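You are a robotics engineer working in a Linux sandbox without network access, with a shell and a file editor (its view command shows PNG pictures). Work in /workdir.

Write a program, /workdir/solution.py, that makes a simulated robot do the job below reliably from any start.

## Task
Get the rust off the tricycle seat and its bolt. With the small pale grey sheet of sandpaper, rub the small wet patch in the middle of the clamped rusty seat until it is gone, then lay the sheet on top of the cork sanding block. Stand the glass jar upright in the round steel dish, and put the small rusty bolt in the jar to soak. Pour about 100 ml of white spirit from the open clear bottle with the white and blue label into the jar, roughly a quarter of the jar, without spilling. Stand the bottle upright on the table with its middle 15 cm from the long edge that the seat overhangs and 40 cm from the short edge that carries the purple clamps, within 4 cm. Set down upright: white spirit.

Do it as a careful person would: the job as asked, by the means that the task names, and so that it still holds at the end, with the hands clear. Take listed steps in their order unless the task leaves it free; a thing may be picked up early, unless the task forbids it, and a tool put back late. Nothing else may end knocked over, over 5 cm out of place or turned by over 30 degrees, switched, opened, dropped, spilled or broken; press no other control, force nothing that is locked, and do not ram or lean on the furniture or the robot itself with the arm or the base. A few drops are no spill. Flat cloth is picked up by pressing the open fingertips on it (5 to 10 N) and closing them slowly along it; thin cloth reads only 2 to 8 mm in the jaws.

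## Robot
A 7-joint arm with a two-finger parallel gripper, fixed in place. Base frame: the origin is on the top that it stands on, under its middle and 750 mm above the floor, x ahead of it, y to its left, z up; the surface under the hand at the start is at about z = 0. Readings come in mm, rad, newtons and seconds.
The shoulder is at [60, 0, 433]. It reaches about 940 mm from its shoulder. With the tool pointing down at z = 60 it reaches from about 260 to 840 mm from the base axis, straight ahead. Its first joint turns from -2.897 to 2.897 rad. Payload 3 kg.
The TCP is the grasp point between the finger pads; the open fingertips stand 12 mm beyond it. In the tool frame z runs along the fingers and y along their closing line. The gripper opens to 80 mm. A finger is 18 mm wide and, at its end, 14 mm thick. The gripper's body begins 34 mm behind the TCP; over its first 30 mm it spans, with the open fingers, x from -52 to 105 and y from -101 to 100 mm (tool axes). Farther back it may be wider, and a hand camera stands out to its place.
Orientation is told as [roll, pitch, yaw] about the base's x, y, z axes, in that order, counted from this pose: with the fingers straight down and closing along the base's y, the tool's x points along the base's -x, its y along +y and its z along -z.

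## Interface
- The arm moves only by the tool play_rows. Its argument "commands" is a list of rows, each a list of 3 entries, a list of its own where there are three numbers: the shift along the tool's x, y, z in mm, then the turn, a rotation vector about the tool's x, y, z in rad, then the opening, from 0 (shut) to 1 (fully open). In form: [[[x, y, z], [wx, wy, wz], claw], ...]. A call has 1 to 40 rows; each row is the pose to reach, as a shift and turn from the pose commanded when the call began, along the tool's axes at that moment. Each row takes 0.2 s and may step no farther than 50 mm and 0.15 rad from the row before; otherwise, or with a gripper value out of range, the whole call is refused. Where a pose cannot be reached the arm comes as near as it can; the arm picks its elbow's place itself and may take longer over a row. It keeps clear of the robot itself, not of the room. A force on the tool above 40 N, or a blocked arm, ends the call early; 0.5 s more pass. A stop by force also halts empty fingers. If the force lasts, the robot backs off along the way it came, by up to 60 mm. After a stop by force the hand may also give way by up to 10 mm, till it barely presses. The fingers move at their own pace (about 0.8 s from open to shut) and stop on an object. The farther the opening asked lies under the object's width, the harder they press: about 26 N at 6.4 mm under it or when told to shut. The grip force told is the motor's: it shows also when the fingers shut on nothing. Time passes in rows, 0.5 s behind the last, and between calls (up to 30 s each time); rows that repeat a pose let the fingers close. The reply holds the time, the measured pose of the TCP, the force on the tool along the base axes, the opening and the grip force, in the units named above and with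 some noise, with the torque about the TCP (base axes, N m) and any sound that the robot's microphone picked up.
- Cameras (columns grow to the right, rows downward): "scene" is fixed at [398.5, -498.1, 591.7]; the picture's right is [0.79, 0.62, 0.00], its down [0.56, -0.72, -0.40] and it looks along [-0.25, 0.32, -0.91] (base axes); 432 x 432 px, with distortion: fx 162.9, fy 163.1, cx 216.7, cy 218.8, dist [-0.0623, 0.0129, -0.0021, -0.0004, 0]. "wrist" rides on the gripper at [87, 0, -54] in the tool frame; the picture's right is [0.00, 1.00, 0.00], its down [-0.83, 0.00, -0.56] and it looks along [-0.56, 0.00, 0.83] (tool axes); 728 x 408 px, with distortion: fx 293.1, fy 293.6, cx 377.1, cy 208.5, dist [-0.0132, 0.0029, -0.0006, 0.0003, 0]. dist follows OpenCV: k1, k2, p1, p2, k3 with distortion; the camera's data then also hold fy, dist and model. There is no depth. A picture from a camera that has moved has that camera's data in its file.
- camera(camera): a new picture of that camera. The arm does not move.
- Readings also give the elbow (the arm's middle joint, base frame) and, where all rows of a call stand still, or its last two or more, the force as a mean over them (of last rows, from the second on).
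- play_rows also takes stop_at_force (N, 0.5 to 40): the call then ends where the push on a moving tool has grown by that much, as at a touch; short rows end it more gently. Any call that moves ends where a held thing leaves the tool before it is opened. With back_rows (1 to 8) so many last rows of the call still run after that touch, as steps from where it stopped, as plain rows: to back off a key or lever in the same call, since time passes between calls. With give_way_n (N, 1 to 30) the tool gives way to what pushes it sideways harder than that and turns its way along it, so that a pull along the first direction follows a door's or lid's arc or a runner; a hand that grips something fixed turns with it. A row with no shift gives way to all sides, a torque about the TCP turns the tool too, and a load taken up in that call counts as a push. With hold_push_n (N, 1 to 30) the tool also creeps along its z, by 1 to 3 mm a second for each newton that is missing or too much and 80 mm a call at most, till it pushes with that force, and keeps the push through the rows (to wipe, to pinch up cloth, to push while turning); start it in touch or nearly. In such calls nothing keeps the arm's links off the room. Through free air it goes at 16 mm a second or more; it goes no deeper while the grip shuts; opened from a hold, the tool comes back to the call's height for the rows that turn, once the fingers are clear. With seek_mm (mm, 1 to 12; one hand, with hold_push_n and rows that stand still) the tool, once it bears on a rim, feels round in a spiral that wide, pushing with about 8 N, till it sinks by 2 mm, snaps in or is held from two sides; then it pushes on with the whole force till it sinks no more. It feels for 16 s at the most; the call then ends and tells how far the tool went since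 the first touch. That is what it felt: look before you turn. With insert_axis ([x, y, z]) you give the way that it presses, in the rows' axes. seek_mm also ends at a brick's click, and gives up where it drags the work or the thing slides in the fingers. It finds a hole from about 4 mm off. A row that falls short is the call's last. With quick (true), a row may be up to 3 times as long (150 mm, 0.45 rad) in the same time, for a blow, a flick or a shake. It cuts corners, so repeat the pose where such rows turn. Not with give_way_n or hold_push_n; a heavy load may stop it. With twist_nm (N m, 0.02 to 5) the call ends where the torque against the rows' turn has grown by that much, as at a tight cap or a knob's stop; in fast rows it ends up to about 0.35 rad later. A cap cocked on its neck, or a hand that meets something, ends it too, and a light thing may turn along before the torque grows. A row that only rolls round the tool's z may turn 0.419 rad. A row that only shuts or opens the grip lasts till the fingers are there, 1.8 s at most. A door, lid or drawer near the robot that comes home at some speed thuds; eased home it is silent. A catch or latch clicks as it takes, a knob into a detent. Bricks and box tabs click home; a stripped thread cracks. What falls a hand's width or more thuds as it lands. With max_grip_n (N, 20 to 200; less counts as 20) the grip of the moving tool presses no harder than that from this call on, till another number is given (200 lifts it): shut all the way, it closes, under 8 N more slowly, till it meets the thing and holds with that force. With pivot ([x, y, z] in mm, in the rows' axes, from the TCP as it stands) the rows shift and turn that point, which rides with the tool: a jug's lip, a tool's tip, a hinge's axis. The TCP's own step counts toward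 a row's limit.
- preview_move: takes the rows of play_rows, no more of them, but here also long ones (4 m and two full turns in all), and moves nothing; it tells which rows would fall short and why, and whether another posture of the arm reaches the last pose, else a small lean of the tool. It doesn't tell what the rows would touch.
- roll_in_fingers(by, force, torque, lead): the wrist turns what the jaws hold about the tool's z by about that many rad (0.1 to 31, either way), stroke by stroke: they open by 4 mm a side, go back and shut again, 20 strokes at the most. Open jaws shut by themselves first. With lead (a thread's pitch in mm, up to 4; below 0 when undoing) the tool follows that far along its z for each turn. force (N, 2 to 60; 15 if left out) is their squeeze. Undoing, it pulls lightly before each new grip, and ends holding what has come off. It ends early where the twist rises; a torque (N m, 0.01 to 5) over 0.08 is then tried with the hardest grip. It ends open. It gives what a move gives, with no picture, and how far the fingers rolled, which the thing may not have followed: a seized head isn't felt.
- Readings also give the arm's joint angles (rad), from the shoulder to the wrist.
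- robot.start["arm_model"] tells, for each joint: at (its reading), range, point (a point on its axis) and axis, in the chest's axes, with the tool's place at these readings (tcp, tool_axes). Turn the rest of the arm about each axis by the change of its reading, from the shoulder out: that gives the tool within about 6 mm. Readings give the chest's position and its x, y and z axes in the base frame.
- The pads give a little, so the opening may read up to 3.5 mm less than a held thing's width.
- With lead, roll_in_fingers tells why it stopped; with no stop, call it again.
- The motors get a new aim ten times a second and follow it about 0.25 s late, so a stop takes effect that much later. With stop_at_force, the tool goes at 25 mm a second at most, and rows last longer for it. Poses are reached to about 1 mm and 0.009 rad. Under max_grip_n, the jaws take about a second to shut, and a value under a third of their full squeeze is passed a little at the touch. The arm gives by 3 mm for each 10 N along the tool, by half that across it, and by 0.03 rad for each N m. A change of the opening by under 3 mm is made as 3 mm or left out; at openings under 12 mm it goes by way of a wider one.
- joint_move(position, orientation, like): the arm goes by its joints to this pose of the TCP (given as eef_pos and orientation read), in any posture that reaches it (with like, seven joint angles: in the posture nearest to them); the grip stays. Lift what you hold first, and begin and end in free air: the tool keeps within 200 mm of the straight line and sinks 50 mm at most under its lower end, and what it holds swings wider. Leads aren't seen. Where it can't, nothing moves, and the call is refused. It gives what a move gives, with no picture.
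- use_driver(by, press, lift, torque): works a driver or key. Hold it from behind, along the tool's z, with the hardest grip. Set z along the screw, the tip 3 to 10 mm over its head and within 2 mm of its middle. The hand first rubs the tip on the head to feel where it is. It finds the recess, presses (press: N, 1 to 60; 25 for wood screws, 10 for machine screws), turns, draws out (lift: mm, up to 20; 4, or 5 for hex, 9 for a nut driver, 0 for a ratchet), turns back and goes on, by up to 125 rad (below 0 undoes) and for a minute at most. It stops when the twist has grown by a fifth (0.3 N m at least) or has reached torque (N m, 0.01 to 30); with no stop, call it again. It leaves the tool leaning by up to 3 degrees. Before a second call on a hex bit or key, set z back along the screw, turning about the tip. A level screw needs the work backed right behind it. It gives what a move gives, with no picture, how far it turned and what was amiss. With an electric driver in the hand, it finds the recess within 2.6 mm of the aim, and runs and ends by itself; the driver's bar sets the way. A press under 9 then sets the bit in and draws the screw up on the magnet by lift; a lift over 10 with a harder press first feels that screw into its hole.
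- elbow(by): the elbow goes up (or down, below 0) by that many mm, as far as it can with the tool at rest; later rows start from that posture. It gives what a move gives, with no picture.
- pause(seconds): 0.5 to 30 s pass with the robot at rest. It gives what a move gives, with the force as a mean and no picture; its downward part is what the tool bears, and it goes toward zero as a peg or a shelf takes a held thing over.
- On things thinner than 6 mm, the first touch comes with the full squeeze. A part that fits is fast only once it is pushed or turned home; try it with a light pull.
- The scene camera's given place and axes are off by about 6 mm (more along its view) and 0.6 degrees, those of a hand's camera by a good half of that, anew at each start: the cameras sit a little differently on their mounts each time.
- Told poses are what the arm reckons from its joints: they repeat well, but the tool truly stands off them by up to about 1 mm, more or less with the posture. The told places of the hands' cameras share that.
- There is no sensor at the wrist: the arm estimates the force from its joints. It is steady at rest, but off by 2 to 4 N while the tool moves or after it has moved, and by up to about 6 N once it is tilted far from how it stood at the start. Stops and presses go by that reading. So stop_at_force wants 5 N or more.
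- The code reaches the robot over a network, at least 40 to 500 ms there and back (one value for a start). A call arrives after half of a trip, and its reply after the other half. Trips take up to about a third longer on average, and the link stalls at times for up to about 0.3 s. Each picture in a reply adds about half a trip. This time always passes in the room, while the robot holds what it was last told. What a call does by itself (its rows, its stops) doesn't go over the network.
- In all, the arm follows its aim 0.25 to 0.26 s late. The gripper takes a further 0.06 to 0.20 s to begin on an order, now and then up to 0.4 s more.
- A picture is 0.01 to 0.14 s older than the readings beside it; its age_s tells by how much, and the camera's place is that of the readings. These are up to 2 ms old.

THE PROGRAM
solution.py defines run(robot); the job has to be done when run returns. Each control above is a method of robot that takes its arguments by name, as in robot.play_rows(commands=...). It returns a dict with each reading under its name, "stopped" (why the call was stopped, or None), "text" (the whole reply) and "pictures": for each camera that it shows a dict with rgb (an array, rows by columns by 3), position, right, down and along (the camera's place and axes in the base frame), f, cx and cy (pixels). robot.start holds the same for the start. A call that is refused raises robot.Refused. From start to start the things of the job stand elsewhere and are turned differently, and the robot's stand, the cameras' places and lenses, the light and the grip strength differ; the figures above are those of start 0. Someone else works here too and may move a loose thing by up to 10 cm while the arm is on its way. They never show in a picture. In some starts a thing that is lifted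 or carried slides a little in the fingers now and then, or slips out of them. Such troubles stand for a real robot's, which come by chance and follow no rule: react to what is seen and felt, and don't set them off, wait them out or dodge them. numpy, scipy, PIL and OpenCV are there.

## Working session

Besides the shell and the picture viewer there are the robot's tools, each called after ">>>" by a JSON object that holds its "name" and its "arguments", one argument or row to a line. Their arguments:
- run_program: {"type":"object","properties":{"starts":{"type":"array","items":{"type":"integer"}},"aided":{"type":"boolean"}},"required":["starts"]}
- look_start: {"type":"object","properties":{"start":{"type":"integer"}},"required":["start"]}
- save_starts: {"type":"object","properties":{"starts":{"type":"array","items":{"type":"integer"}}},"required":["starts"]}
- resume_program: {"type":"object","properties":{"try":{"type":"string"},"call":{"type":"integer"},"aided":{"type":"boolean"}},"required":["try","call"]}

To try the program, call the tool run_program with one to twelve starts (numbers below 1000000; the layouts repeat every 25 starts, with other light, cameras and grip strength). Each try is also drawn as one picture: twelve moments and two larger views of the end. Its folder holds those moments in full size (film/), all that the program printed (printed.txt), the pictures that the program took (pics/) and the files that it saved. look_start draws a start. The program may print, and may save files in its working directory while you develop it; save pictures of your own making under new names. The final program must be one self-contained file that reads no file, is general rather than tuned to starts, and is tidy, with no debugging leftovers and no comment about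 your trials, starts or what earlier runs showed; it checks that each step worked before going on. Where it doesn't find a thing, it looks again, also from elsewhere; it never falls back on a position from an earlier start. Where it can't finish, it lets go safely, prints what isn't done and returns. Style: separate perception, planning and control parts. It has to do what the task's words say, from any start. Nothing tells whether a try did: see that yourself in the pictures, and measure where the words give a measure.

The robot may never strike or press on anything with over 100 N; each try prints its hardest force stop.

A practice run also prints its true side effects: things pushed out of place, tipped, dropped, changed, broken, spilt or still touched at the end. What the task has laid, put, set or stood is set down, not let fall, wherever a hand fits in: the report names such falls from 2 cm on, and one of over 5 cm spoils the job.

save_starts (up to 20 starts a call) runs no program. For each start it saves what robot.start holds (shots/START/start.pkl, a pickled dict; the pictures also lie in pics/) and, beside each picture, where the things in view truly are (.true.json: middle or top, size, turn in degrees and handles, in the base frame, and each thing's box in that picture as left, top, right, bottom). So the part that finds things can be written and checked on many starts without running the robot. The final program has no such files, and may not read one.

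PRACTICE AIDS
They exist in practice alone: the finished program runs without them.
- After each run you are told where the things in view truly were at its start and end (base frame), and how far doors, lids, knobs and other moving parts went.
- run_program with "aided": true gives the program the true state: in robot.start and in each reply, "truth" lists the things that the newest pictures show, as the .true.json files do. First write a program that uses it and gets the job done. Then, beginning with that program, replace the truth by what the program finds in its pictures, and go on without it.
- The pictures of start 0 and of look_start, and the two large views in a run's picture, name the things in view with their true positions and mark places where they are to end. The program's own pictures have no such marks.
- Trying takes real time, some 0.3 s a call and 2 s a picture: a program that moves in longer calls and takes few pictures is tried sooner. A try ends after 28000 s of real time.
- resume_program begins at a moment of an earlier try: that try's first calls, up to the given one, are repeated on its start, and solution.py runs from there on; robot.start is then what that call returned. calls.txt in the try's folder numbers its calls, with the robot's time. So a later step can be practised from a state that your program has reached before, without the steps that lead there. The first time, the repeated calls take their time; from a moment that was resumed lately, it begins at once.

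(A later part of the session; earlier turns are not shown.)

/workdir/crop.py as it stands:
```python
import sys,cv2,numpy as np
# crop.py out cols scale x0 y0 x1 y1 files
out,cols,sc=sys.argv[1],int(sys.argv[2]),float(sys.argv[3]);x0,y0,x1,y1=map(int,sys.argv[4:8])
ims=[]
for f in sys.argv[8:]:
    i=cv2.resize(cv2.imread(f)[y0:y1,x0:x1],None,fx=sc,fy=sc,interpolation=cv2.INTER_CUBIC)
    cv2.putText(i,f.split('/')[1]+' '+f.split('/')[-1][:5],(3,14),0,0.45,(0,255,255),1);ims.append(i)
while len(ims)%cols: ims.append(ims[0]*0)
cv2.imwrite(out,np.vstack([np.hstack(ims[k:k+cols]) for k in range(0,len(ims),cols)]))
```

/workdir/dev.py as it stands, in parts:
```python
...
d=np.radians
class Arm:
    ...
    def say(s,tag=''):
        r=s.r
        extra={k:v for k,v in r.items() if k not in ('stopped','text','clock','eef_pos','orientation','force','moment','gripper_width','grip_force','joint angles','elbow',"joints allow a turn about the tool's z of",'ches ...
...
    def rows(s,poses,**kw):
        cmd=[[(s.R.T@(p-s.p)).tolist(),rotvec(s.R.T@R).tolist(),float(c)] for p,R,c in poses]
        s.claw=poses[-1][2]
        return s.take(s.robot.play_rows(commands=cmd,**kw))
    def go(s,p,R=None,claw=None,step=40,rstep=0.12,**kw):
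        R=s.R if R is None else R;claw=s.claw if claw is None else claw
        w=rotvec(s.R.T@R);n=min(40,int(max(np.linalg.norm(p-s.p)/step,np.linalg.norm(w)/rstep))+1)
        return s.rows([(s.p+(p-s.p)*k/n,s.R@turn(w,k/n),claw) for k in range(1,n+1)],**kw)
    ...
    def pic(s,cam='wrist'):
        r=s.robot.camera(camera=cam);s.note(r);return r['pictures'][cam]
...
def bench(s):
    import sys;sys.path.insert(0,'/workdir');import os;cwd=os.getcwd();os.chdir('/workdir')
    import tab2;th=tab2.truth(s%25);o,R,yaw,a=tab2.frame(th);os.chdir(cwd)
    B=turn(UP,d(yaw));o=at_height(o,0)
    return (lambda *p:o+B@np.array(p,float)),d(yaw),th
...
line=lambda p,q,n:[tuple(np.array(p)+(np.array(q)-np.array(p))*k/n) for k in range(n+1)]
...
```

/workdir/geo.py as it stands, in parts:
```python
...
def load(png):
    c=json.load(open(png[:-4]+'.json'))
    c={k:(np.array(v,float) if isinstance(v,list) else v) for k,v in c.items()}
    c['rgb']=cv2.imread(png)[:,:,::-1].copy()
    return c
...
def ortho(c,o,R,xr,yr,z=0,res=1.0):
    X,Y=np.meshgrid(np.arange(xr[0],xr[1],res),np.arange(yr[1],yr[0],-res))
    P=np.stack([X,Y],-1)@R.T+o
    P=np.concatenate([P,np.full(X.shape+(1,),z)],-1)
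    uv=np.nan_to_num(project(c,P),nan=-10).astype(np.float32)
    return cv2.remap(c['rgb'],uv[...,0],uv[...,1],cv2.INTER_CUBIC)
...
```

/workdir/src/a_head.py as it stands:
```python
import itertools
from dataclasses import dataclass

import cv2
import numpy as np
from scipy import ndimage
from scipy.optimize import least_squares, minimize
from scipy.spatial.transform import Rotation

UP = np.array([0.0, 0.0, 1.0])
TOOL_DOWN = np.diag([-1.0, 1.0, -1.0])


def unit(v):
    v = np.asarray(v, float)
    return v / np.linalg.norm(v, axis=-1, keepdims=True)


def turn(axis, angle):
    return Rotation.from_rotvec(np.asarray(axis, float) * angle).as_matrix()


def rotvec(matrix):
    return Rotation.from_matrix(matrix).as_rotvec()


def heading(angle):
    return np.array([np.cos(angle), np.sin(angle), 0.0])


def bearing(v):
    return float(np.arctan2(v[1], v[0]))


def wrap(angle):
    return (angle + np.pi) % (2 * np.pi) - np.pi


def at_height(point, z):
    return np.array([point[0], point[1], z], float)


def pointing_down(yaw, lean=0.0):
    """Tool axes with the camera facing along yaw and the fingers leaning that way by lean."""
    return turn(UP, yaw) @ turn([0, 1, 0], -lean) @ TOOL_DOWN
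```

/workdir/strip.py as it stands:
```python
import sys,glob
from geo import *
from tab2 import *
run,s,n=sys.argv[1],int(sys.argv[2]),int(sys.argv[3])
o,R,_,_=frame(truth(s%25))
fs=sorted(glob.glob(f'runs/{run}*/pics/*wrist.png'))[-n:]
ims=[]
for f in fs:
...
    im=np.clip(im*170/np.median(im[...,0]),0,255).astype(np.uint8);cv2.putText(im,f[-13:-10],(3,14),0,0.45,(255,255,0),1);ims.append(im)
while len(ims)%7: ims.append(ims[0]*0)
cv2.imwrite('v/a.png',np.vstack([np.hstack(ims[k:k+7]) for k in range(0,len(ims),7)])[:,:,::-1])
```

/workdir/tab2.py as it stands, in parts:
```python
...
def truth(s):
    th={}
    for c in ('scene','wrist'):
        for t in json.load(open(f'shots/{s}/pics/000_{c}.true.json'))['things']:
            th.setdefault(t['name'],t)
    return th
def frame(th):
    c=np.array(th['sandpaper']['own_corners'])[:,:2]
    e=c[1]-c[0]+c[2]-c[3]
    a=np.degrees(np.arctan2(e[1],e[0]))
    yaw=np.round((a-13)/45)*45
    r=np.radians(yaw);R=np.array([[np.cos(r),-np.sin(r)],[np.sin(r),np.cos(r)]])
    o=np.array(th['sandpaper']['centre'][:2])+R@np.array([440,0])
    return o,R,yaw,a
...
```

>>> {"name": "resume_program", "arguments": {
  "try": "006_start18",
  "call": 11
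}}

```text
start 18: the program ran to its end; ended at 123 s after 44 calls; force stops 0; side effects: sandpaper is still touched; picture: runs/017_start18/film.png
truly, at the start (base frame, mm): sandpaper middle [380.0, 270.0, 1.0], its own corners [[352.0, 307.0, 0.0], [371.0, 225.0, 0.0], [408.0, 233.0, 0.0], [389.0, 315.0, 0.0]], 100% lying open; sanding block middle [608.0, 259.0, 15.0], turned -113.0 degrees; glass jar middle [267.0, 430.0, 50.0], turned 8.0 degrees; steel parts dish middle [187.0, 169.0, 21.0], turned 94.0 degrees; rusty bolt middle [323.0, 208.0, 15.0], turned 168.0 degrees; white spirit bottle middle [533.0, 110.0, 122.0], turned -97.0 degrees
truly, at the end (base frame, mm): sandpaper middle [626.0, 449.0, 122.0], its own corners [[607.0, 465.0, 108.0], [607.0, 433.0, 108.0], [645.0, 434.0, 107.0], [645.0, 465.0, 107.0]], 47% lying open; sanding block middle [608.0, 259.0, 15.0], turned -113.0 degrees; glass jar middle [267.0, 430.0, 50.0], turned 8.0 degrees; steel parts dish middle [187.0, 169.0, 21.0], turned 94.0 degrees; white spirit bottle middle [533.0, 110.0, 122.0], turned -97.0 degrees; tricycle seat middle [594.0, 450.0, 8.0], turned -90.0 degrees; corner bar clamp middle [631.0, 551.0, -112.0], turned -88.0 degrees; corner clamp release lever middle [629.0, 589.0, -40.0], turned to -0.0 degrees (shut 0.0, open 12.0); side bar clamp middle [467.0, 545.0, -112.0], turned -77.0 degrees; corner clamp jaw middle [629.0, 584.0, -72.0], slid to 45.6 (shut 0.0, open 195.0); side clamp release lever middle [458.0, 583.0, -40.0], turned to -0.0 degrees (shut 0.0, open 12.0); side clamp jaw middle [460.0, 577.0, -72.0], slid to 45.6 (shut 0.0, open 195.0); corner clamp trigger middle [627.0, 638.0, -93.0], turned to -0.0 degrees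 (shut 0.0, open 17.0); side clamp trigger middle [448.0, 630.0, -93.0], turned to -0.0 degrees (shut 0.0, open 17.0)
truly, parts that move: side clamp release lever turns from 0 (shut) to 12 (open) degrees: -0 at the start, -0 to -0 on the way, -0 at the end; side clamp jaw slides from 0 (shut) to 195 (open) mm: 45.6 at the start, 45.6 to 45.6 on the way, 45.6 at the end; side clamp trigger turns from 0 (shut) to 17 (open) degrees: -0 at the start, -0 to -0 on the way, -0 at the end; lamp head turns from -30 (shut) to 30 (open) degrees: 0 at the start, 0 to 0 on the way, 0 at the end; corner clamp release lever turns from 0 (shut) to 12 (open) degrees: -0 at the start, -0 to -0 on the way, -0 at the end; corner clamp jaw slides from 0 (shut) to 195 (open) mm: 45.6 at the start, 45.6 to 45.6 on the way, 45.6 at the end; corner clamp trigger turns from 0 (shut) to 17 (open) degrees: -0 at the start, -0 to -0 on the way, -0 at the end
```

```bash
cd /workdir; python3 strip.py 017 18 7
```

```text
(no output)
```

View /workdir/v/a.png

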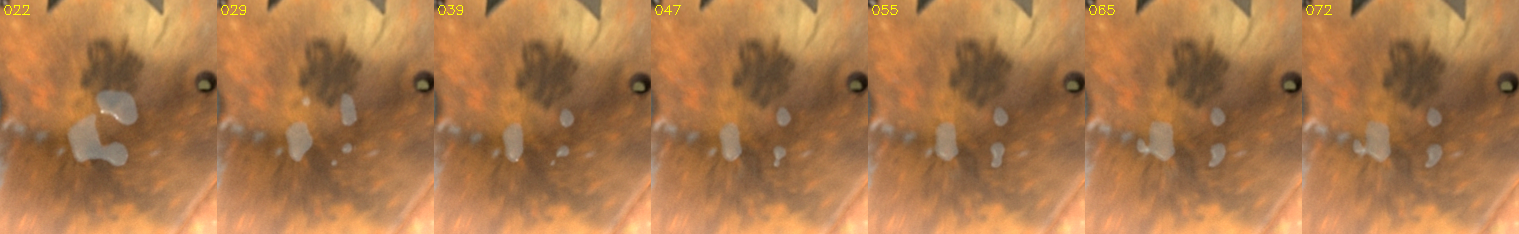

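```bash
cd /workdir; ls; cat dev.py; cat solution.py
```

```text
__pycache__
crop.py
dev.py
geo.py
mont.py
pics
runs
shots
solution.py
src
start0
strip.py
tab.py
tab2.py
v
exec(open('/workdir/src/a_head.py').read()); exec(open('/workdir/src/k_kin.py').read())
np.set_printoptions(precision=3,suppress=True,linewidth=200)
d=np.radians
class Arm:
    def __init__(s,robot):
        s.robot=robot;s.claw=1.0;s.take(robot.start)
        s.kin=Kinematics(robot.start) if 'arm_model' in robot.start else None
        s.truth={}
        s.note(robot.start)
    def note(s,r):
        for t in r.get('truth',[]): s.truth[t['name']]=t
    def take(s,r):
        s.r=r;s.p=np.array(r['eef_pos']);s.R=Rotation.from_euler('xyz',r['orientation']).as_matrix()@TOOL_DOWN;s.q=np.array(r['joint angles'])
        if hasattr(s,'truth'): s.note(r)
        return r
    def say(s,tag=''):
        r=s.r
        extra={k:v for k,v in r.items() if k not in ('stopped','text','clock','eef_pos','orientation','force','moment','gripper_width','grip_force','joint angles','elbow',"joints allow a turn about the tool's z of",'chest position','chest axes','truth','pictures','arm_model')}
        print(tag,'t',r['clock'],r['eef_pos'],'F',r['force'],'M',r['moment'],'w',r['gripper_width'],r['grip_force'],(r['stopped'] or '')[:60],{k:v for k,v in extra.items() if not k.startswith('stopped')} or '')
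    def rows(s,poses,**kw):
        cmd=[[(s.R.T@(p-s.p)).tolist(),rotvec(s.R.T@R).tolist(),float(c)] for p,R,c in poses]
        s.claw=poses[-1][2]
        return s.take(s.robot.play_rows(commands=cmd,**kw))
    def go(s,p,R=None,claw=None,step=40,rstep=0.12,**kw):
        R=s.R if R is None else R;claw=s.claw if claw is None else claw
        w=rotvec(s.R.T@R);n=min(40,int(max(np.linalg.norm(p-s.p)/step,np.linalg.norm(w)/rstep))+1)
        return s.rows([(s.p+(p-s.p)*k/n,s.R@turn(w,k/n),claw) for k in range(1,n+1)],**kw)
    def grip(s,claws,**kw):
        return s.rows([(s.p,s.R,c) for c in claws],**kw)
    def jm(s,p,R,like=None):
        o=Rotation.from_matrix(R@TOOL_DOWN).as_euler('xyz').tolist()
        kw={} if like is None else {'like':list(map(float,like))}
        return s.take(s.robot.joint_move(position=list(map(float,p)),orientation=o,**kw))
    def pic(s,cam='wrist'):
        r=s.robot.camera(camera=cam);s.note(r);return r['pictures'][cam]
    def pause(s,t): return s.take(s.robot.pause(seconds=t))
def bench(s):
    import sys;sys.path.insert(0,'/workdir');import os;cwd=os.getcwd();os.chdir('/workdir')
    import tab2;th=tab2.truth(s%25);o,R,yaw,a=tab2.frame(th);os.chdir(cwd)
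    B=turn(UP,d(yaw));o=at_height(o,0)
    return (lambda *p:o+B@np.array(p,float)),d(yaw),th
def lookpose(target,dist,az,el):
    R=pointing_down(az,np.pi/2-el-d(34.2))
    return target-R@np.array([-0.5627,0,0.8266])*dist-R@np.array([87,0,-54]),R
line=lambda p,q,n:[tuple(np.array(p)+(np.array(q)-np.array(p))*k/n) for k in range(n+1)]
def rubber(a,W,R):
    def rub(pts,f,tag,pic=True):
        P=[W(x,y,0) for x,y in pts]
        a.go(at_height(P[0],45),R,step=30)
        a.go(at_height(P[0],20),step=3,stop_at_force=5)
        for i in range(0,len(P),40):
            z=a.p[2]
            a.rows([(at_height(q,z),R,a.claw) for q in P[i:i+40]],hold_push_n=f)
        a.go(a.p+[0,0,25],R)
        if pic: a.go(W(-620,236,135),R);a.pic();print(tag,a.r['clock'],end='; ')
    return rub
import sys;sys.path.insert(0,'/workdir')
from dev import *
def run(robot):
    a=Arm(robot);W,yaw,th=bench(18);a.claw=0
    R=pointing_down(yaw+d(90))
    C=(-619,236)
    def soft(pts,z,f,pic=True):
        a.go(W(*pts[0],z+35),R);a.go(W(*pts[0],z+14),R,step=7)
        for i in range(0,len(pts),40):
            z=a.p[2];a.rows([(W(x,y,z),R,0) for x,y in pts[i:i+40]],hold_push_n=f)
        a.go(a.p+[0,0,30])
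        if pic: a.go(W(-619,246,135),R);a.pic()
    soft([C]*10,16,5)
    soft([C]*3+line(C,(-619,290),36),16,5)
    soft([C]*3+line(C,(-619,290),76),16,5)
    soft(line((-619,200),(-619,290),39),16,12)
    soft(line((-660,236),(-580,236),39),16,5)
    soft(line((-660,236),(-580,236),79),16,5)
    soft(line((-619,180),(-619,300),3),16,5)
```

```bash
cd /workdir; cat src/a_head.py src/k_kin.py; cat geo.py tab2.py strip.py; ls runs
```

```text
import itertools
from dataclasses import dataclass

import cv2
import numpy as np
from scipy import ndimage
from scipy.optimize import least_squares, minimize
from scipy.spatial.transform import Rotation

UP = np.array([0.0, 0.0, 1.0])
TOOL_DOWN = np.diag([-1.0, 1.0, -1.0])


def unit(v):
    v = np.asarray(v, float)
    return v / np.linalg.norm(v, axis=-1, keepdims=True)


def turn(axis, angle):
    return Rotation.from_rotvec(np.asarray(axis, float) * angle).as_matrix()


def rotvec(matrix):
    return Rotation.from_matrix(matrix).as_rotvec()


def heading(angle):
    return np.array([np.cos(angle), np.sin(angle), 0.0])


def bearing(v):
    return float(np.arctan2(v[1], v[0]))


def wrap(angle):
    return (angle + np.pi) % (2 * np.pi) - np.pi


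def at_height(point, z):
    return np.array([point[0], point[1], z], float)


def pointing_down(yaw, lean=0.0):
    """Tool axes with the camera facing along yaw and the fingers leaning that way by lean."""
    return turn(UP, yaw) @ turn([0, 1, 0], -lean) @ TOOL_DOWN
class Kinematics:
    """Forward and inverse kinematics of the arm, for many postures at once."""

    def __init__(self, start):
        model = start["arm_model"]
        chest = np.array(start["chest axes"], float)
        origin = np.array(start["chest position"], float)
        self.home = np.array(model["at"], float)
        self.low, self.high = np.array(model["range"], float).T
        self.points = origin + np.array(model["point"]) @ chest
        self.axes = unit(np.array(model["axis"]) @ chest)
        self.tcp = origin + np.array(model["tcp"]) @ chest
        self.tool = Rotation.from_matrix((np.array(model["tool_axes"]) @ chest).T).as_matrix()
        self.shoulder = self.points[0]
        self.cross = np.array([np.cross(np.eye(3), a) for a in self.axes])

    def forward(self, q):
        """Returns TCP, tool axes, and each joint's point and axis."""
        q = np.atleast_2d(q) - self.home
        count = len(q)
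        rot, shift = np.tile(np.eye(3), (count, 1, 1)), np.zeros((count, 3))
        points, axes = np.empty((count, 7, 3)), np.empty((count, 7, 3))
        for j, cross in enumerate(self.cross):
            points[:, j] = rot @ self.points[j] + shift
            axes[:, j] = rot @ self.axes[j]
            angle = q[:, j, None, None]
            rot = rot @ (np.eye(3) + np.sin(angle) * cross + (1 - np.cos(angle)) * (cross @ cross))
            shift = points[:, j] - rot @ self.points[j]
        return rot @ self.tcp + shift, rot @ self.tool, points, axes

    def solve(self, q, place, axes, rounds=25, margin=0.0):
        """Damped least squares from postures q to the poses; returns postures and misses in mm."""
        q = np.array(np.atleast_2d(q), float)
        lever = 300.0
        for step in range(rounds + 1):
            tcp, tool, points, joint_axes = self.forward(q)
            error = np.hstack([(place - tcp) / lever, rotvec(axes @ tool.transpose(0, 2, 1))])
            miss = lever * np.linalg.norm(error, axis=1)
            if step == rounds or miss.max() < 0.05:
                return q, miss
            jac = np.concatenate([np.cross(joint_axes, tcp[:, None] - points) / lever, joint_axes], 2)
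            for _ in range(2):
                gram = jac.transpose(0, 2, 1) @ jac + 1e-3 * np.eye(6)
                change = (jac @ np.linalg.solve(gram, error[..., None]))[..., 0]
                blocked = (((q <= self.low + margin) & (change < 0))
                           | ((q >= self.high - margin) & (change > 0)))
                if not blocked.any():
                    break
                jac = jac * ~blocked[..., None]
            change /= np.maximum(1, np.abs(change).max(1, keepdims=True) / 0.5)
            q = np.clip(q + change, self.low + margin, self.high - margin)

    def slack(self, q):
        """How far the nearest joint is from its end."""
        return np.minimum(q - self.low, self.high - q).min(-1)
import numpy as np,cv2,json,pickle
def load(png):
    c=json.load(open(png[:-4]+'.json'))
    c={k:(np.array(v,float) if isinstance(v,list) else v) for k,v in c.items()}
    c['rgb']=cv2.imread(png)[:,:,::-1].copy()
    return c
def project(c,P):
    P=np.asarray(P,float);d=P-c['position']
    z=d@c['along'];zz=np.where(z>1,z,np.nan);x=d@c['right']/zz;y=d@c['down']/zz
    k1,k2,p1,p2,k3=c['dist'];r2=x*x+y*y
    g=1+k1*r2+k2*r2**2+k3*r2**3
    xd=x*g+2*p1*x*y+p2*(r2+2*x*x);yd=y*g+p1*(r2+2*y*y)+2*p2*x*y
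    return np.stack([c['f']*xd+c['cx'],c['fy']*yd+c['cy']],-1)
def ortho(c,o,R,xr,yr,z=0,res=1.0):
    X,Y=np.meshgrid(np.arange(xr[0],xr[1],res),np.arange(yr[1],yr[0],-res))
    P=np.stack([X,Y],-1)@R.T+o
    P=np.concatenate([P,np.full(X.shape+(1,),z)],-1)
    uv=np.nan_to_num(project(c,P),nan=-10).astype(np.float32)
    return cv2.remap(c['rgb'],uv[...,0],uv[...,1],cv2.INTER_CUBIC)
def side(c,centre,w,z0,z1,res,grid=10):
    """rectify on the vertical plane through centre that faces the camera"""
    centre=np.array([centre[0],centre[1],0.]);v=centre-c['position'];v[2]=0;v/=np.linalg.norm(v);r=np.array([v[1],-v[0],0])
    A,Z=np.meshgrid(np.arange(-w,w,res),np.arange(z1,z0,-res))
    Q=centre+A[...,None]*r+Z[...,None]*np.array([0,0,1.])
    uv=np.nan_to_num(project(c,Q),nan=-10).astype(np.float32)
    im=cv2.remap(c['rgb'],uv[...,0],uv[...,1],cv2.INTER_CUBIC)
    if grid:
        for a in range(-int(w//grid)*grid,int(w),grid):
            for z in range(int(z0//grid)*grid,int(z1),grid):
                cv2.circle(im,(int((a+w)/res),int((z1-z)/res)),1,(0,255,255) if a else (255,0,0),-1)
        for z in range(int(z0//20)*20,int(z1),20): cv2.putText(im,str(z),(0,int((z1-z)/res)+4),0,0.4,(255,255,0),1)
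    return im
import json,pickle,numpy as np
def truth(s):
    th={}
    for c in ('scene','wrist'):
        for t in json.load(open(f'shots/{s}/pics/000_{c}.true.json'))['things']:
            th.setdefault(t['name'],t)
    return th
def frame(th):
    c=np.array(th['sandpaper']['own_corners'])[:,:2]
    e=c[1]-c[0]+c[2]-c[3]
    a=np.degrees(np.arctan2(e[1],e[0]))
    yaw=np.round((a-13)/45)*45
    r=np.radians(yaw);R=np.array([[np.cos(r),-np.sin(r)],[np.sin(r),np.cos(r)]])
    o=np.array(th['sandpaper']['centre'][:2])+R@np.array([440,0])
    return o,R,yaw,a
if __name__=='__main__':
  allth={}
  for s in range(30):
    d=pickle.load(open(f'shots/{s}/start.pkl','rb'))
    th=truth(s)
    o,R,yaw,a=frame(th)
    f=lambda p:np.round(R.T@(np.array(p[:2])-o)).astype(int).tolist()
    print(s,'yaw',yaw,round(a-yaw),'base',f([0,0]),'tbl',f(th['work table']['top']) if 'work table' in th else None,*[f"{n.split()[-1]} {f(th[n]['centre'])}{int((th[n]['yaw']-yaw)%360)}" for n in ('sanding block','glass jar','steel parts dish','rusty bolt','white spirit bottle') if n in th])
    for n,t in th.items():
        if 'centre' in t and n not in ('sanding block','glass jar','steel parts dish','rusty bolt','white spirit bottle'): allth.setdefault(n,[]).append((f(t['centre'])+[t['centre'][2]],t.get('size'),(t.get('yaw',yaw)-yaw)%360,t.get('foot_top_z')))
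  for n,l in allth.items(): print(n,len(l),l[0],np.ptp([x[0] for x in l],axis=0))
import sys,glob
from geo import *
from tab2 import *
run,s,n=sys.argv[1],int(sys.argv[2]),int(sys.argv[3])
o,R,_,_=frame(truth(s%25))
fs=sorted(glob.glob(f'runs/{run}*/pics/*wrist.png'))[-n:]
ims=[]
for f in fs:
    im=ortho(load(f),o,R,(-680,-550),(175,315),16,0.6).astype(float)
    im=np.clip(im*170/np.median(im[...,0]),0,255).astype(np.uint8);cv2.putText(im,f[-13:-10],(3,14),0,0.45,(255,255,0),1);ims.append(im)
while len(ims)%7: ims.append(ims[0]*0)
cv2.imwrite('v/a.png',np.vstack([np.hstack(ims[k:k+7]) for k in range(0,len(ims),7)])[:,:,::-1])
002_start1
004_start3
005_start8
006_start18
007_start18
008_start18
009_start18
010_start18
011_start18
012_start18
013_start18
014_start18
015_start18
016_start18
017_start18
```

```bash
cd /workdir; python strip.py 017 18 7; cat runs/017_start18/calls.txt | head -30; ls runs/017_start18/pics
```

```text
1 1.2 s play_rows
2 3.6 s play_rows
3 3.7 s camera
4 4.6 s play_rows
5 5.7 s pause
6 7.5 s play_rows
7 9.1 s play_rows
8 20.6 s play_rows
9 20.7 s camera
10 22.4 s play_rows
11 22.5 s camera
12 24.8 s play_rows
13 26.0 s play_rows
14 28.7 s play_rows
15 29.5 s play_rows
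16 30.5 s play_rows
17 30.6 s camera
18 32.1 s play_rows
19 33.5 s play_rows
20 42.1 s play_rows
21 43.1 s play_rows
22 44.3 s play_rows
23 44.5 s camera
24 45.8 s play_rows
25 47.2 s play_rows
26 55.8 s play_rows
27 64.4 s play_rows
28 65.4 s play_rows
29 66.7 s play_rows
30 66.9 s camera
015_wrist.json
015_wrist.png
022_wrist.json
022_wrist.png
029_wrist.json
029_wrist.png
039_wrist.json
039_wrist.png
047_wrist.json
047_wrist.png
055_wrist.json
055_wrist.png
065_wrist.json
065_wrist.png
072_wrist.json
072_wrist.png
```

View /workdir/v/a.png

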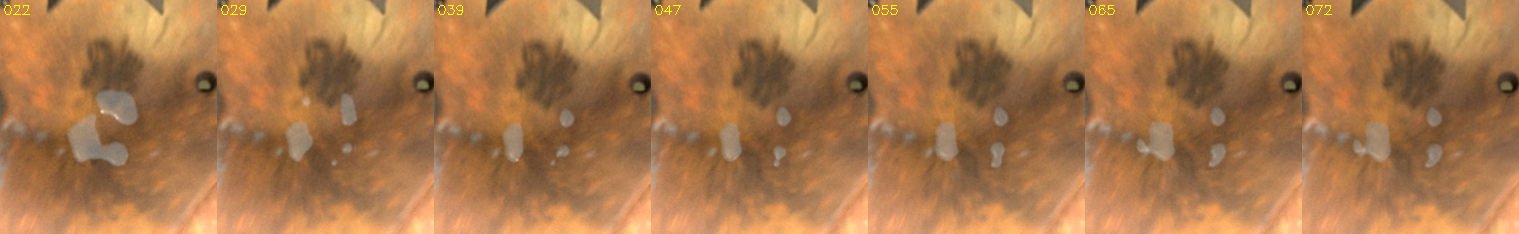

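```bash
cd /workdir; cat > ratio.py <<'E'
import sys,glob
from geo import *
from tab2 import *
run,s,n=sys.argv[1],int(sys.argv[2]),int(sys.argv[3])
o,R,_,_=frame(truth(s%25))
fs=sorted(glob.glob(f'runs/{run}*/pics/*wrist.png'))[-n:]
ims=[cv2.GaussianBlur(ortho(load(f),o,R,(-690,-540),(165,325),16,0.6).astype(np.float32),(0,0),1.2) for f in fs]
out=[]
for a,b in zip(ims[:-1],ims[1:]):
    r=np.log((b+3)/(a+3));r-=np.median(r,axis=(0,1))
    out.append(np.clip(128+r*900,0,255).astype(np.uint8))
cv2.imwrite('v/a.png',np.hstack(out)[:,:,::-1])
E
python ratio.py 017 18 7
```

```text
(no output)
```

View /workdir/v/a.png

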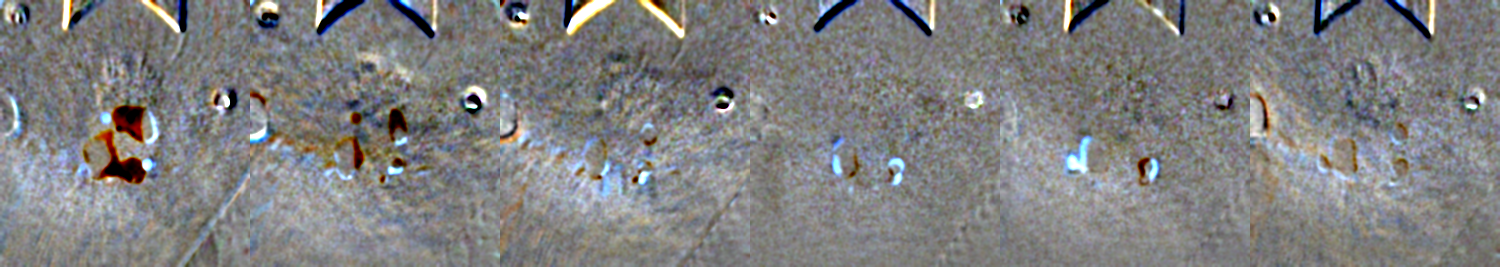

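```bash
cd /workdir; python crop.py v/a.png 4 1.4 250 120 510 408 runs/017_start18/pics/015_wrist.png runs/017_start18/pics/022_wrist.png runs/017_start18/pics/029_wrist.png runs/017_start18/pics/039_wrist.png runs/017_start18/pics/047_wrist.png runs/017_start18/pics/055_wrist.png runs/017_start18/pics/065_wrist.png runs/017_start18/pics/072_wrist.png
```

```text
(no output)
```

View /workdir/v/a.png

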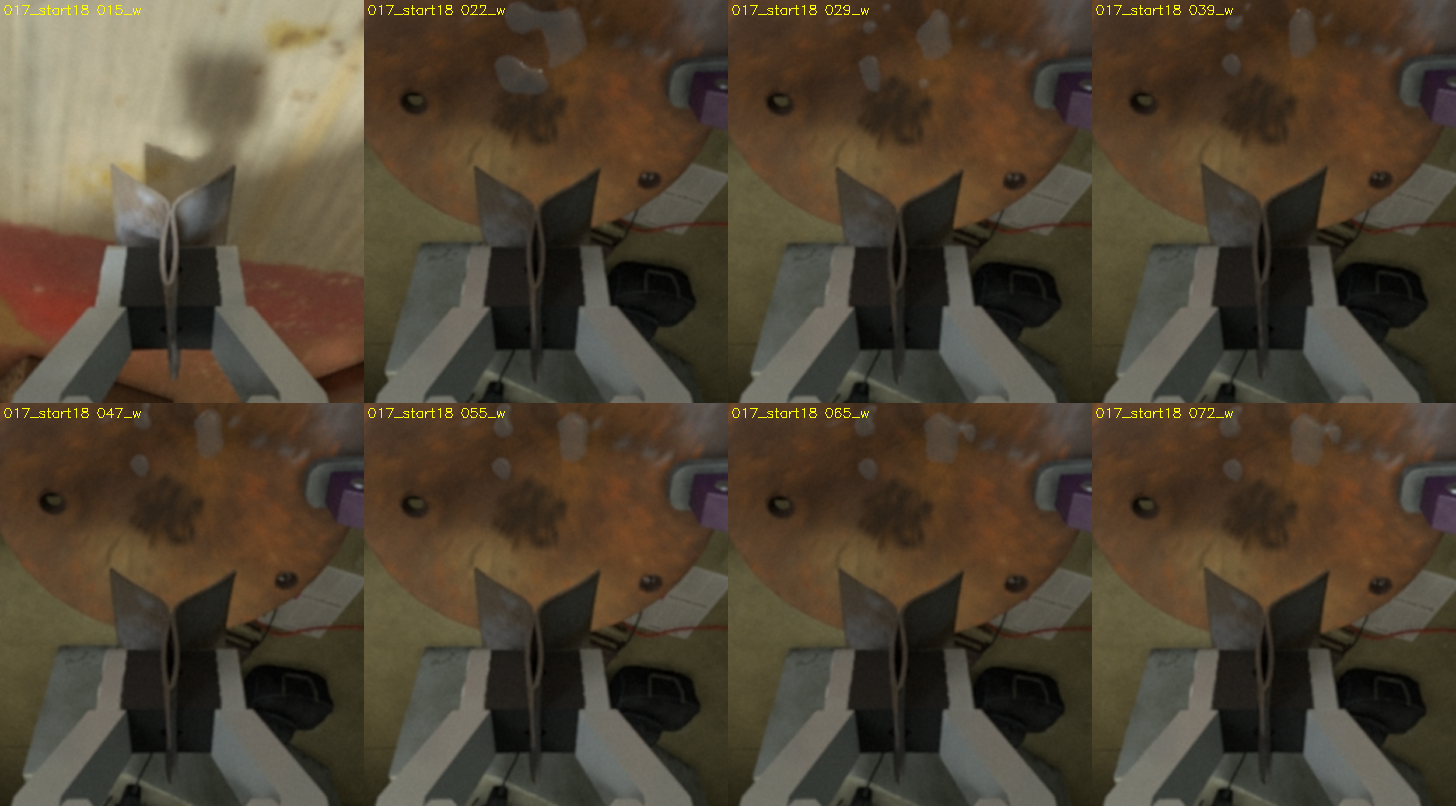

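```bash
cd /workdir; sed -n 31,75p runs/017_start18/calls.txt | tr '\n' ';'; cat > solution.py <<'E'
import sys;sys.path.insert(0,'/workdir')
from dev import *
def run(robot):
    a=Arm(robot);W,yaw,th=bench(18);a.claw=0
    R=pointing_down(yaw+d(90))
    C=(-619,236)
    def soft(pts,z,f,pic=True):
        a.go(W(*pts[0],z+35),R);a.go(W(*pts[0],z+14),R,step=7)
        for i in range(0,len(pts),40):
            z=a.p[2];a.rows([(W(x,y,z),R,0) for x,y in pts[i:i+40]],hold_push_n=f)
        a.say()
        a.go(a.p+[0,0,30])
        if pic: a.go(W(-619,246,135),R);a.pic()
    a.go(W(-619,246,135),R);a.pic()
    soft([(-634,228)]*3+line((-634,228),(-634,268),56),16,5)
    soft([(-605,222)]*3+line((-605,222),(-605,272),76),16,5)
    soft([(-634,228)]*3+line((-634,228),(-634,188),56),16,5)
    soft([(-605,243)]*3+line((-605,243),(-605,193),76),16,5)
E
```

```text
31 68.2 s play_rows;32 69.7 s play_rows;33 78.3 s play_rows;34 79.1 s play_rows;35 80.5 s play_rows;36 80.6 s camera;37 81.9 s play_rows;38 83.3 s play_rows;39 92.0 s play_rows;40 92.8 s play_rows;41 94.0 s play_rows;42 94.2 s camera;43 95.6 s play_rows;44 97.0 s play_rows;45 105.7 s play_rows;46 114.3 s play_rows;47 115.3 s play_rows;48 116.5 s play_rows;49 116.6 s camera;50 117.9 s play_rows;51 119.1 s play_rows;52 120.5 s play_rows;53 121.5 s play_rows;54 122.7 s play_rows;55 122.8 s camera;
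```

>>> {"name": "resume_program", "arguments": {
  "try": "017_start18",
  "call": 39
}}

```text
start 18: the program ran to its end; ended at 175 s after 30 calls; force stops 0; side effects: sandpaper is still touched; picture: runs/018_start18/film.png
truly, at the start (base frame, mm): sandpaper middle [380.0, 270.0, 1.0], its own corners [[352.0, 307.0, 0.0], [371.0, 225.0, 0.0], [408.0, 233.0, 0.0], [389.0, 315.0, 0.0]], 100% lying open; sanding block middle [608.0, 259.0, 15.0], turned -113.0 degrees; glass jar middle [267.0, 430.0, 50.0], turned 8.0 degrees; steel parts dish middle [187.0, 169.0, 21.0], turned 94.0 degrees; rusty bolt middle [323.0, 208.0, 15.0], turned 168.0 degrees; white spirit bottle middle [533.0, 110.0, 122.0], turned -97.0 degrees
truly, at the end (base frame, mm): sandpaper middle [626.0, 449.0, 122.0], its own corners [[608.0, 466.0, 109.0], [607.0, 434.0, 108.0], [645.0, 434.0, 108.0], [645.0, 465.0, 108.0]], 44% lying open; sanding block middle [608.0, 259.0, 15.0], turned -113.0 degrees; glass jar middle [267.0, 430.0, 50.0], turned 8.0 degrees; steel parts dish middle [187.0, 169.0, 21.0], turned 94.0 degrees; white spirit bottle middle [533.0, 110.0, 122.0], turned -97.0 degrees; tricycle seat middle [594.0, 450.0, 8.0], turned -90.0 degrees; corner bar clamp middle [631.0, 551.0, -112.0], turned -88.0 degrees; corner clamp release lever middle [629.0, 589.0, -40.0], turned to -0.0 degrees (shut 0.0, open 12.0); side bar clamp middle [467.0, 545.0, -112.0], turned -77.0 degrees; corner clamp jaw middle [629.0, 584.0, -72.0], slid to 45.6 (shut 0.0, open 195.0); side clamp release lever middle [458.0, 583.0, -40.0], turned to -0.0 degrees (shut 0.0, open 12.0); side clamp jaw middle [460.0, 577.0, -72.0], slid to 45.6 (shut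 0.0, open 195.0); corner clamp trigger middle [627.0, 638.0, -93.0], turned to -0.0 degrees (shut 0.0, open 17.0); side clamp trigger middle [447.0, 630.0, -93.0], turned to -0.0 degrees (shut 0.0, open 17.0)
truly, parts that move: side clamp release lever turns from 0 (shut) to 12 (open) degrees: -0 at the start, -0 to -0 on the way, -0 at the end; side clamp jaw slides from 0 (shut) to 195 (open) mm: 45.6 at the start, 45.6 to 45.6 on the way, 45.6 at the end; side clamp trigger turns from 0 (shut) to 17 (open) degrees: -0 at the start, -0 to -0 on the way, -0 at the end; lamp head turns from -30 (shut) to 30 (open) degrees: 0 at the start, 0 to 0 on the way, 0 at the end; corner clamp release lever turns from 0 (shut) to 12 (open) degrees: -0 at the start, -0 to -0 on the way, -0 at the end; corner clamp jaw slides from 0 (shut) to 195 (open) mm: 45.6 at the start, 45.6 to 45.6 on the way, 45.6 at the end; corner clamp trigger turns from 0 (shut) to 17 (open) degrees: -0 at the start, -0 to -0 on the way, -0 at the end
 t 109.5 [648.3, 463.8, 29.7] F [-2.1, 1.7, 5.1] M [-0.23, -0.06, -0.15] w 2.3 25.2  
 t 131.9 [651.9, 434.2, 29.6] F [-1.3, 0.1, 4.7] M [-0.11, 0.13, 0.02] w 2.3 25.8  
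 t 150.5 [567.7, 463.4, 29.6] F [0.2, 1.6, 5.0] M [-0.11, 0.04, 0.07] w 2.3 26.2  
 t 173.0 [572.9, 435.0, 29.5] F [0.6, 0.1, 5.1] M [0.11, -0.05, -0.15] w 2.3 25.7
```

```bash
cd /workdir; python strip.py 018 18 5
```

```text
(no output)
```

View /workdir/v/a.png

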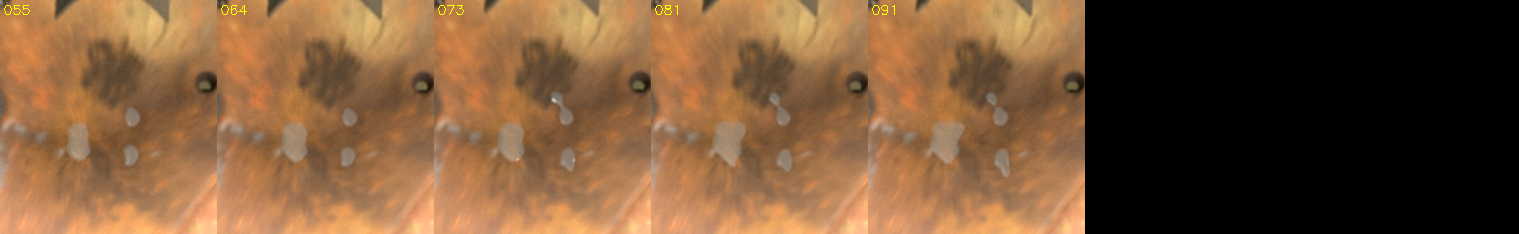

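```bash
cd /workdir; for r in 006 007 009 010 014 016; do echo $r $(ls runs/${r}*/pics/*wrist.png | wc -l) $(ls runs/${r}*/pics/*wrist.png | sed 's/.*\///;s/_wrist.png//' | tr '\n' ' '); done; ls runs/014_start18 runs/007_start18; python strip.py 014 18 14; cp v/a.png v/b.png; python strip.py 016 18 14; python - <<'E'
import cv2,numpy as np
cv2.imwrite('/workdir/v/a.png',np.vstack([cv2.imread('/workdir/v/b.png'),cv2.imread('/workdir/v/a.png')]))
E
cat runs/014_start18/solution.py 2>/dev/null
```

```text
006 8 000 003 011 013 015 019 022 024
007 7 030 036 042 044 050 052 055
009 7 003 011 013 021 029 037 046
010 7 014 021 024 027 033 039 045
014 7 021 029 037 045 052 065 082
016 8 015 017 023 029 035 041 047 052
runs/007_start18:
calls.txt
film
film.png
pics
printed.txt
solution.py

runs/014_start18:
calls.txt
film
film.png
pics
printed.txt
solution.py
import sys;sys.path.insert(0,'/workdir')
from dev import *
def run(robot):
    a=Arm(robot);W,yaw,th=bench(18);a.claw=0
    R=pointing_down(yaw+d(90));rub=rubber(a,W,R)
    C=(-619,236)
    def brush(pts,z,tag):
        a.go(W(*pts[0],60),R);a.go(W(*pts[0],z),R,step=8)
        a.rows([(W(x,y,z),R,a.claw) for x,y in pts]);a.say(tag)
        a.go(a.p+[0,0,30],step=8);a.go(W(-620,236,135),R);a.pic()
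    circ=[(C[0]+r*np.cos(t),C[1]+r*np.sin(t)) for t,r in zip(np.arange(30)*0.45,[14]*30)]
    brush(circ,40,'z40');brush(circ,35,'z35');brush(circ,32,'z32');brush(circ,30.5,'z30')
    for k in range(6): rub(line((-645,236),(-560,236),8),6,'oneway',k in(0,2,5))/workdir/strip.py:10: RuntimeWarning: divide by zero encountered in divide
  im=np.clip(im*170/np.median(im[...,0]),0,255).astype(np.uint8);cv2.putText(im,f[-13:-10],(3,14),0,0.45,(255,255,0),1);ims.append(im)
/workdir/strip.py:10: RuntimeWarning: invalid value encountered in divide
  im=np.clip(im*170/np.median(im[...,0]),0,255).astype(np.uint8);cv2.putText(im,f[-13:-10],(3,14),0,0.45,(255,255,0),1);ims.append(im)
/workdir/strip.py:10: RuntimeWarning: invalid value encountered in cast
  im=np.clip(im*170/np.median(im[...,0]),0,255).astype(np.uint8);cv2.putText(im,f[-13:-10],(3,14),0,0.45,(255,255,0),1);ims.append(im)
```

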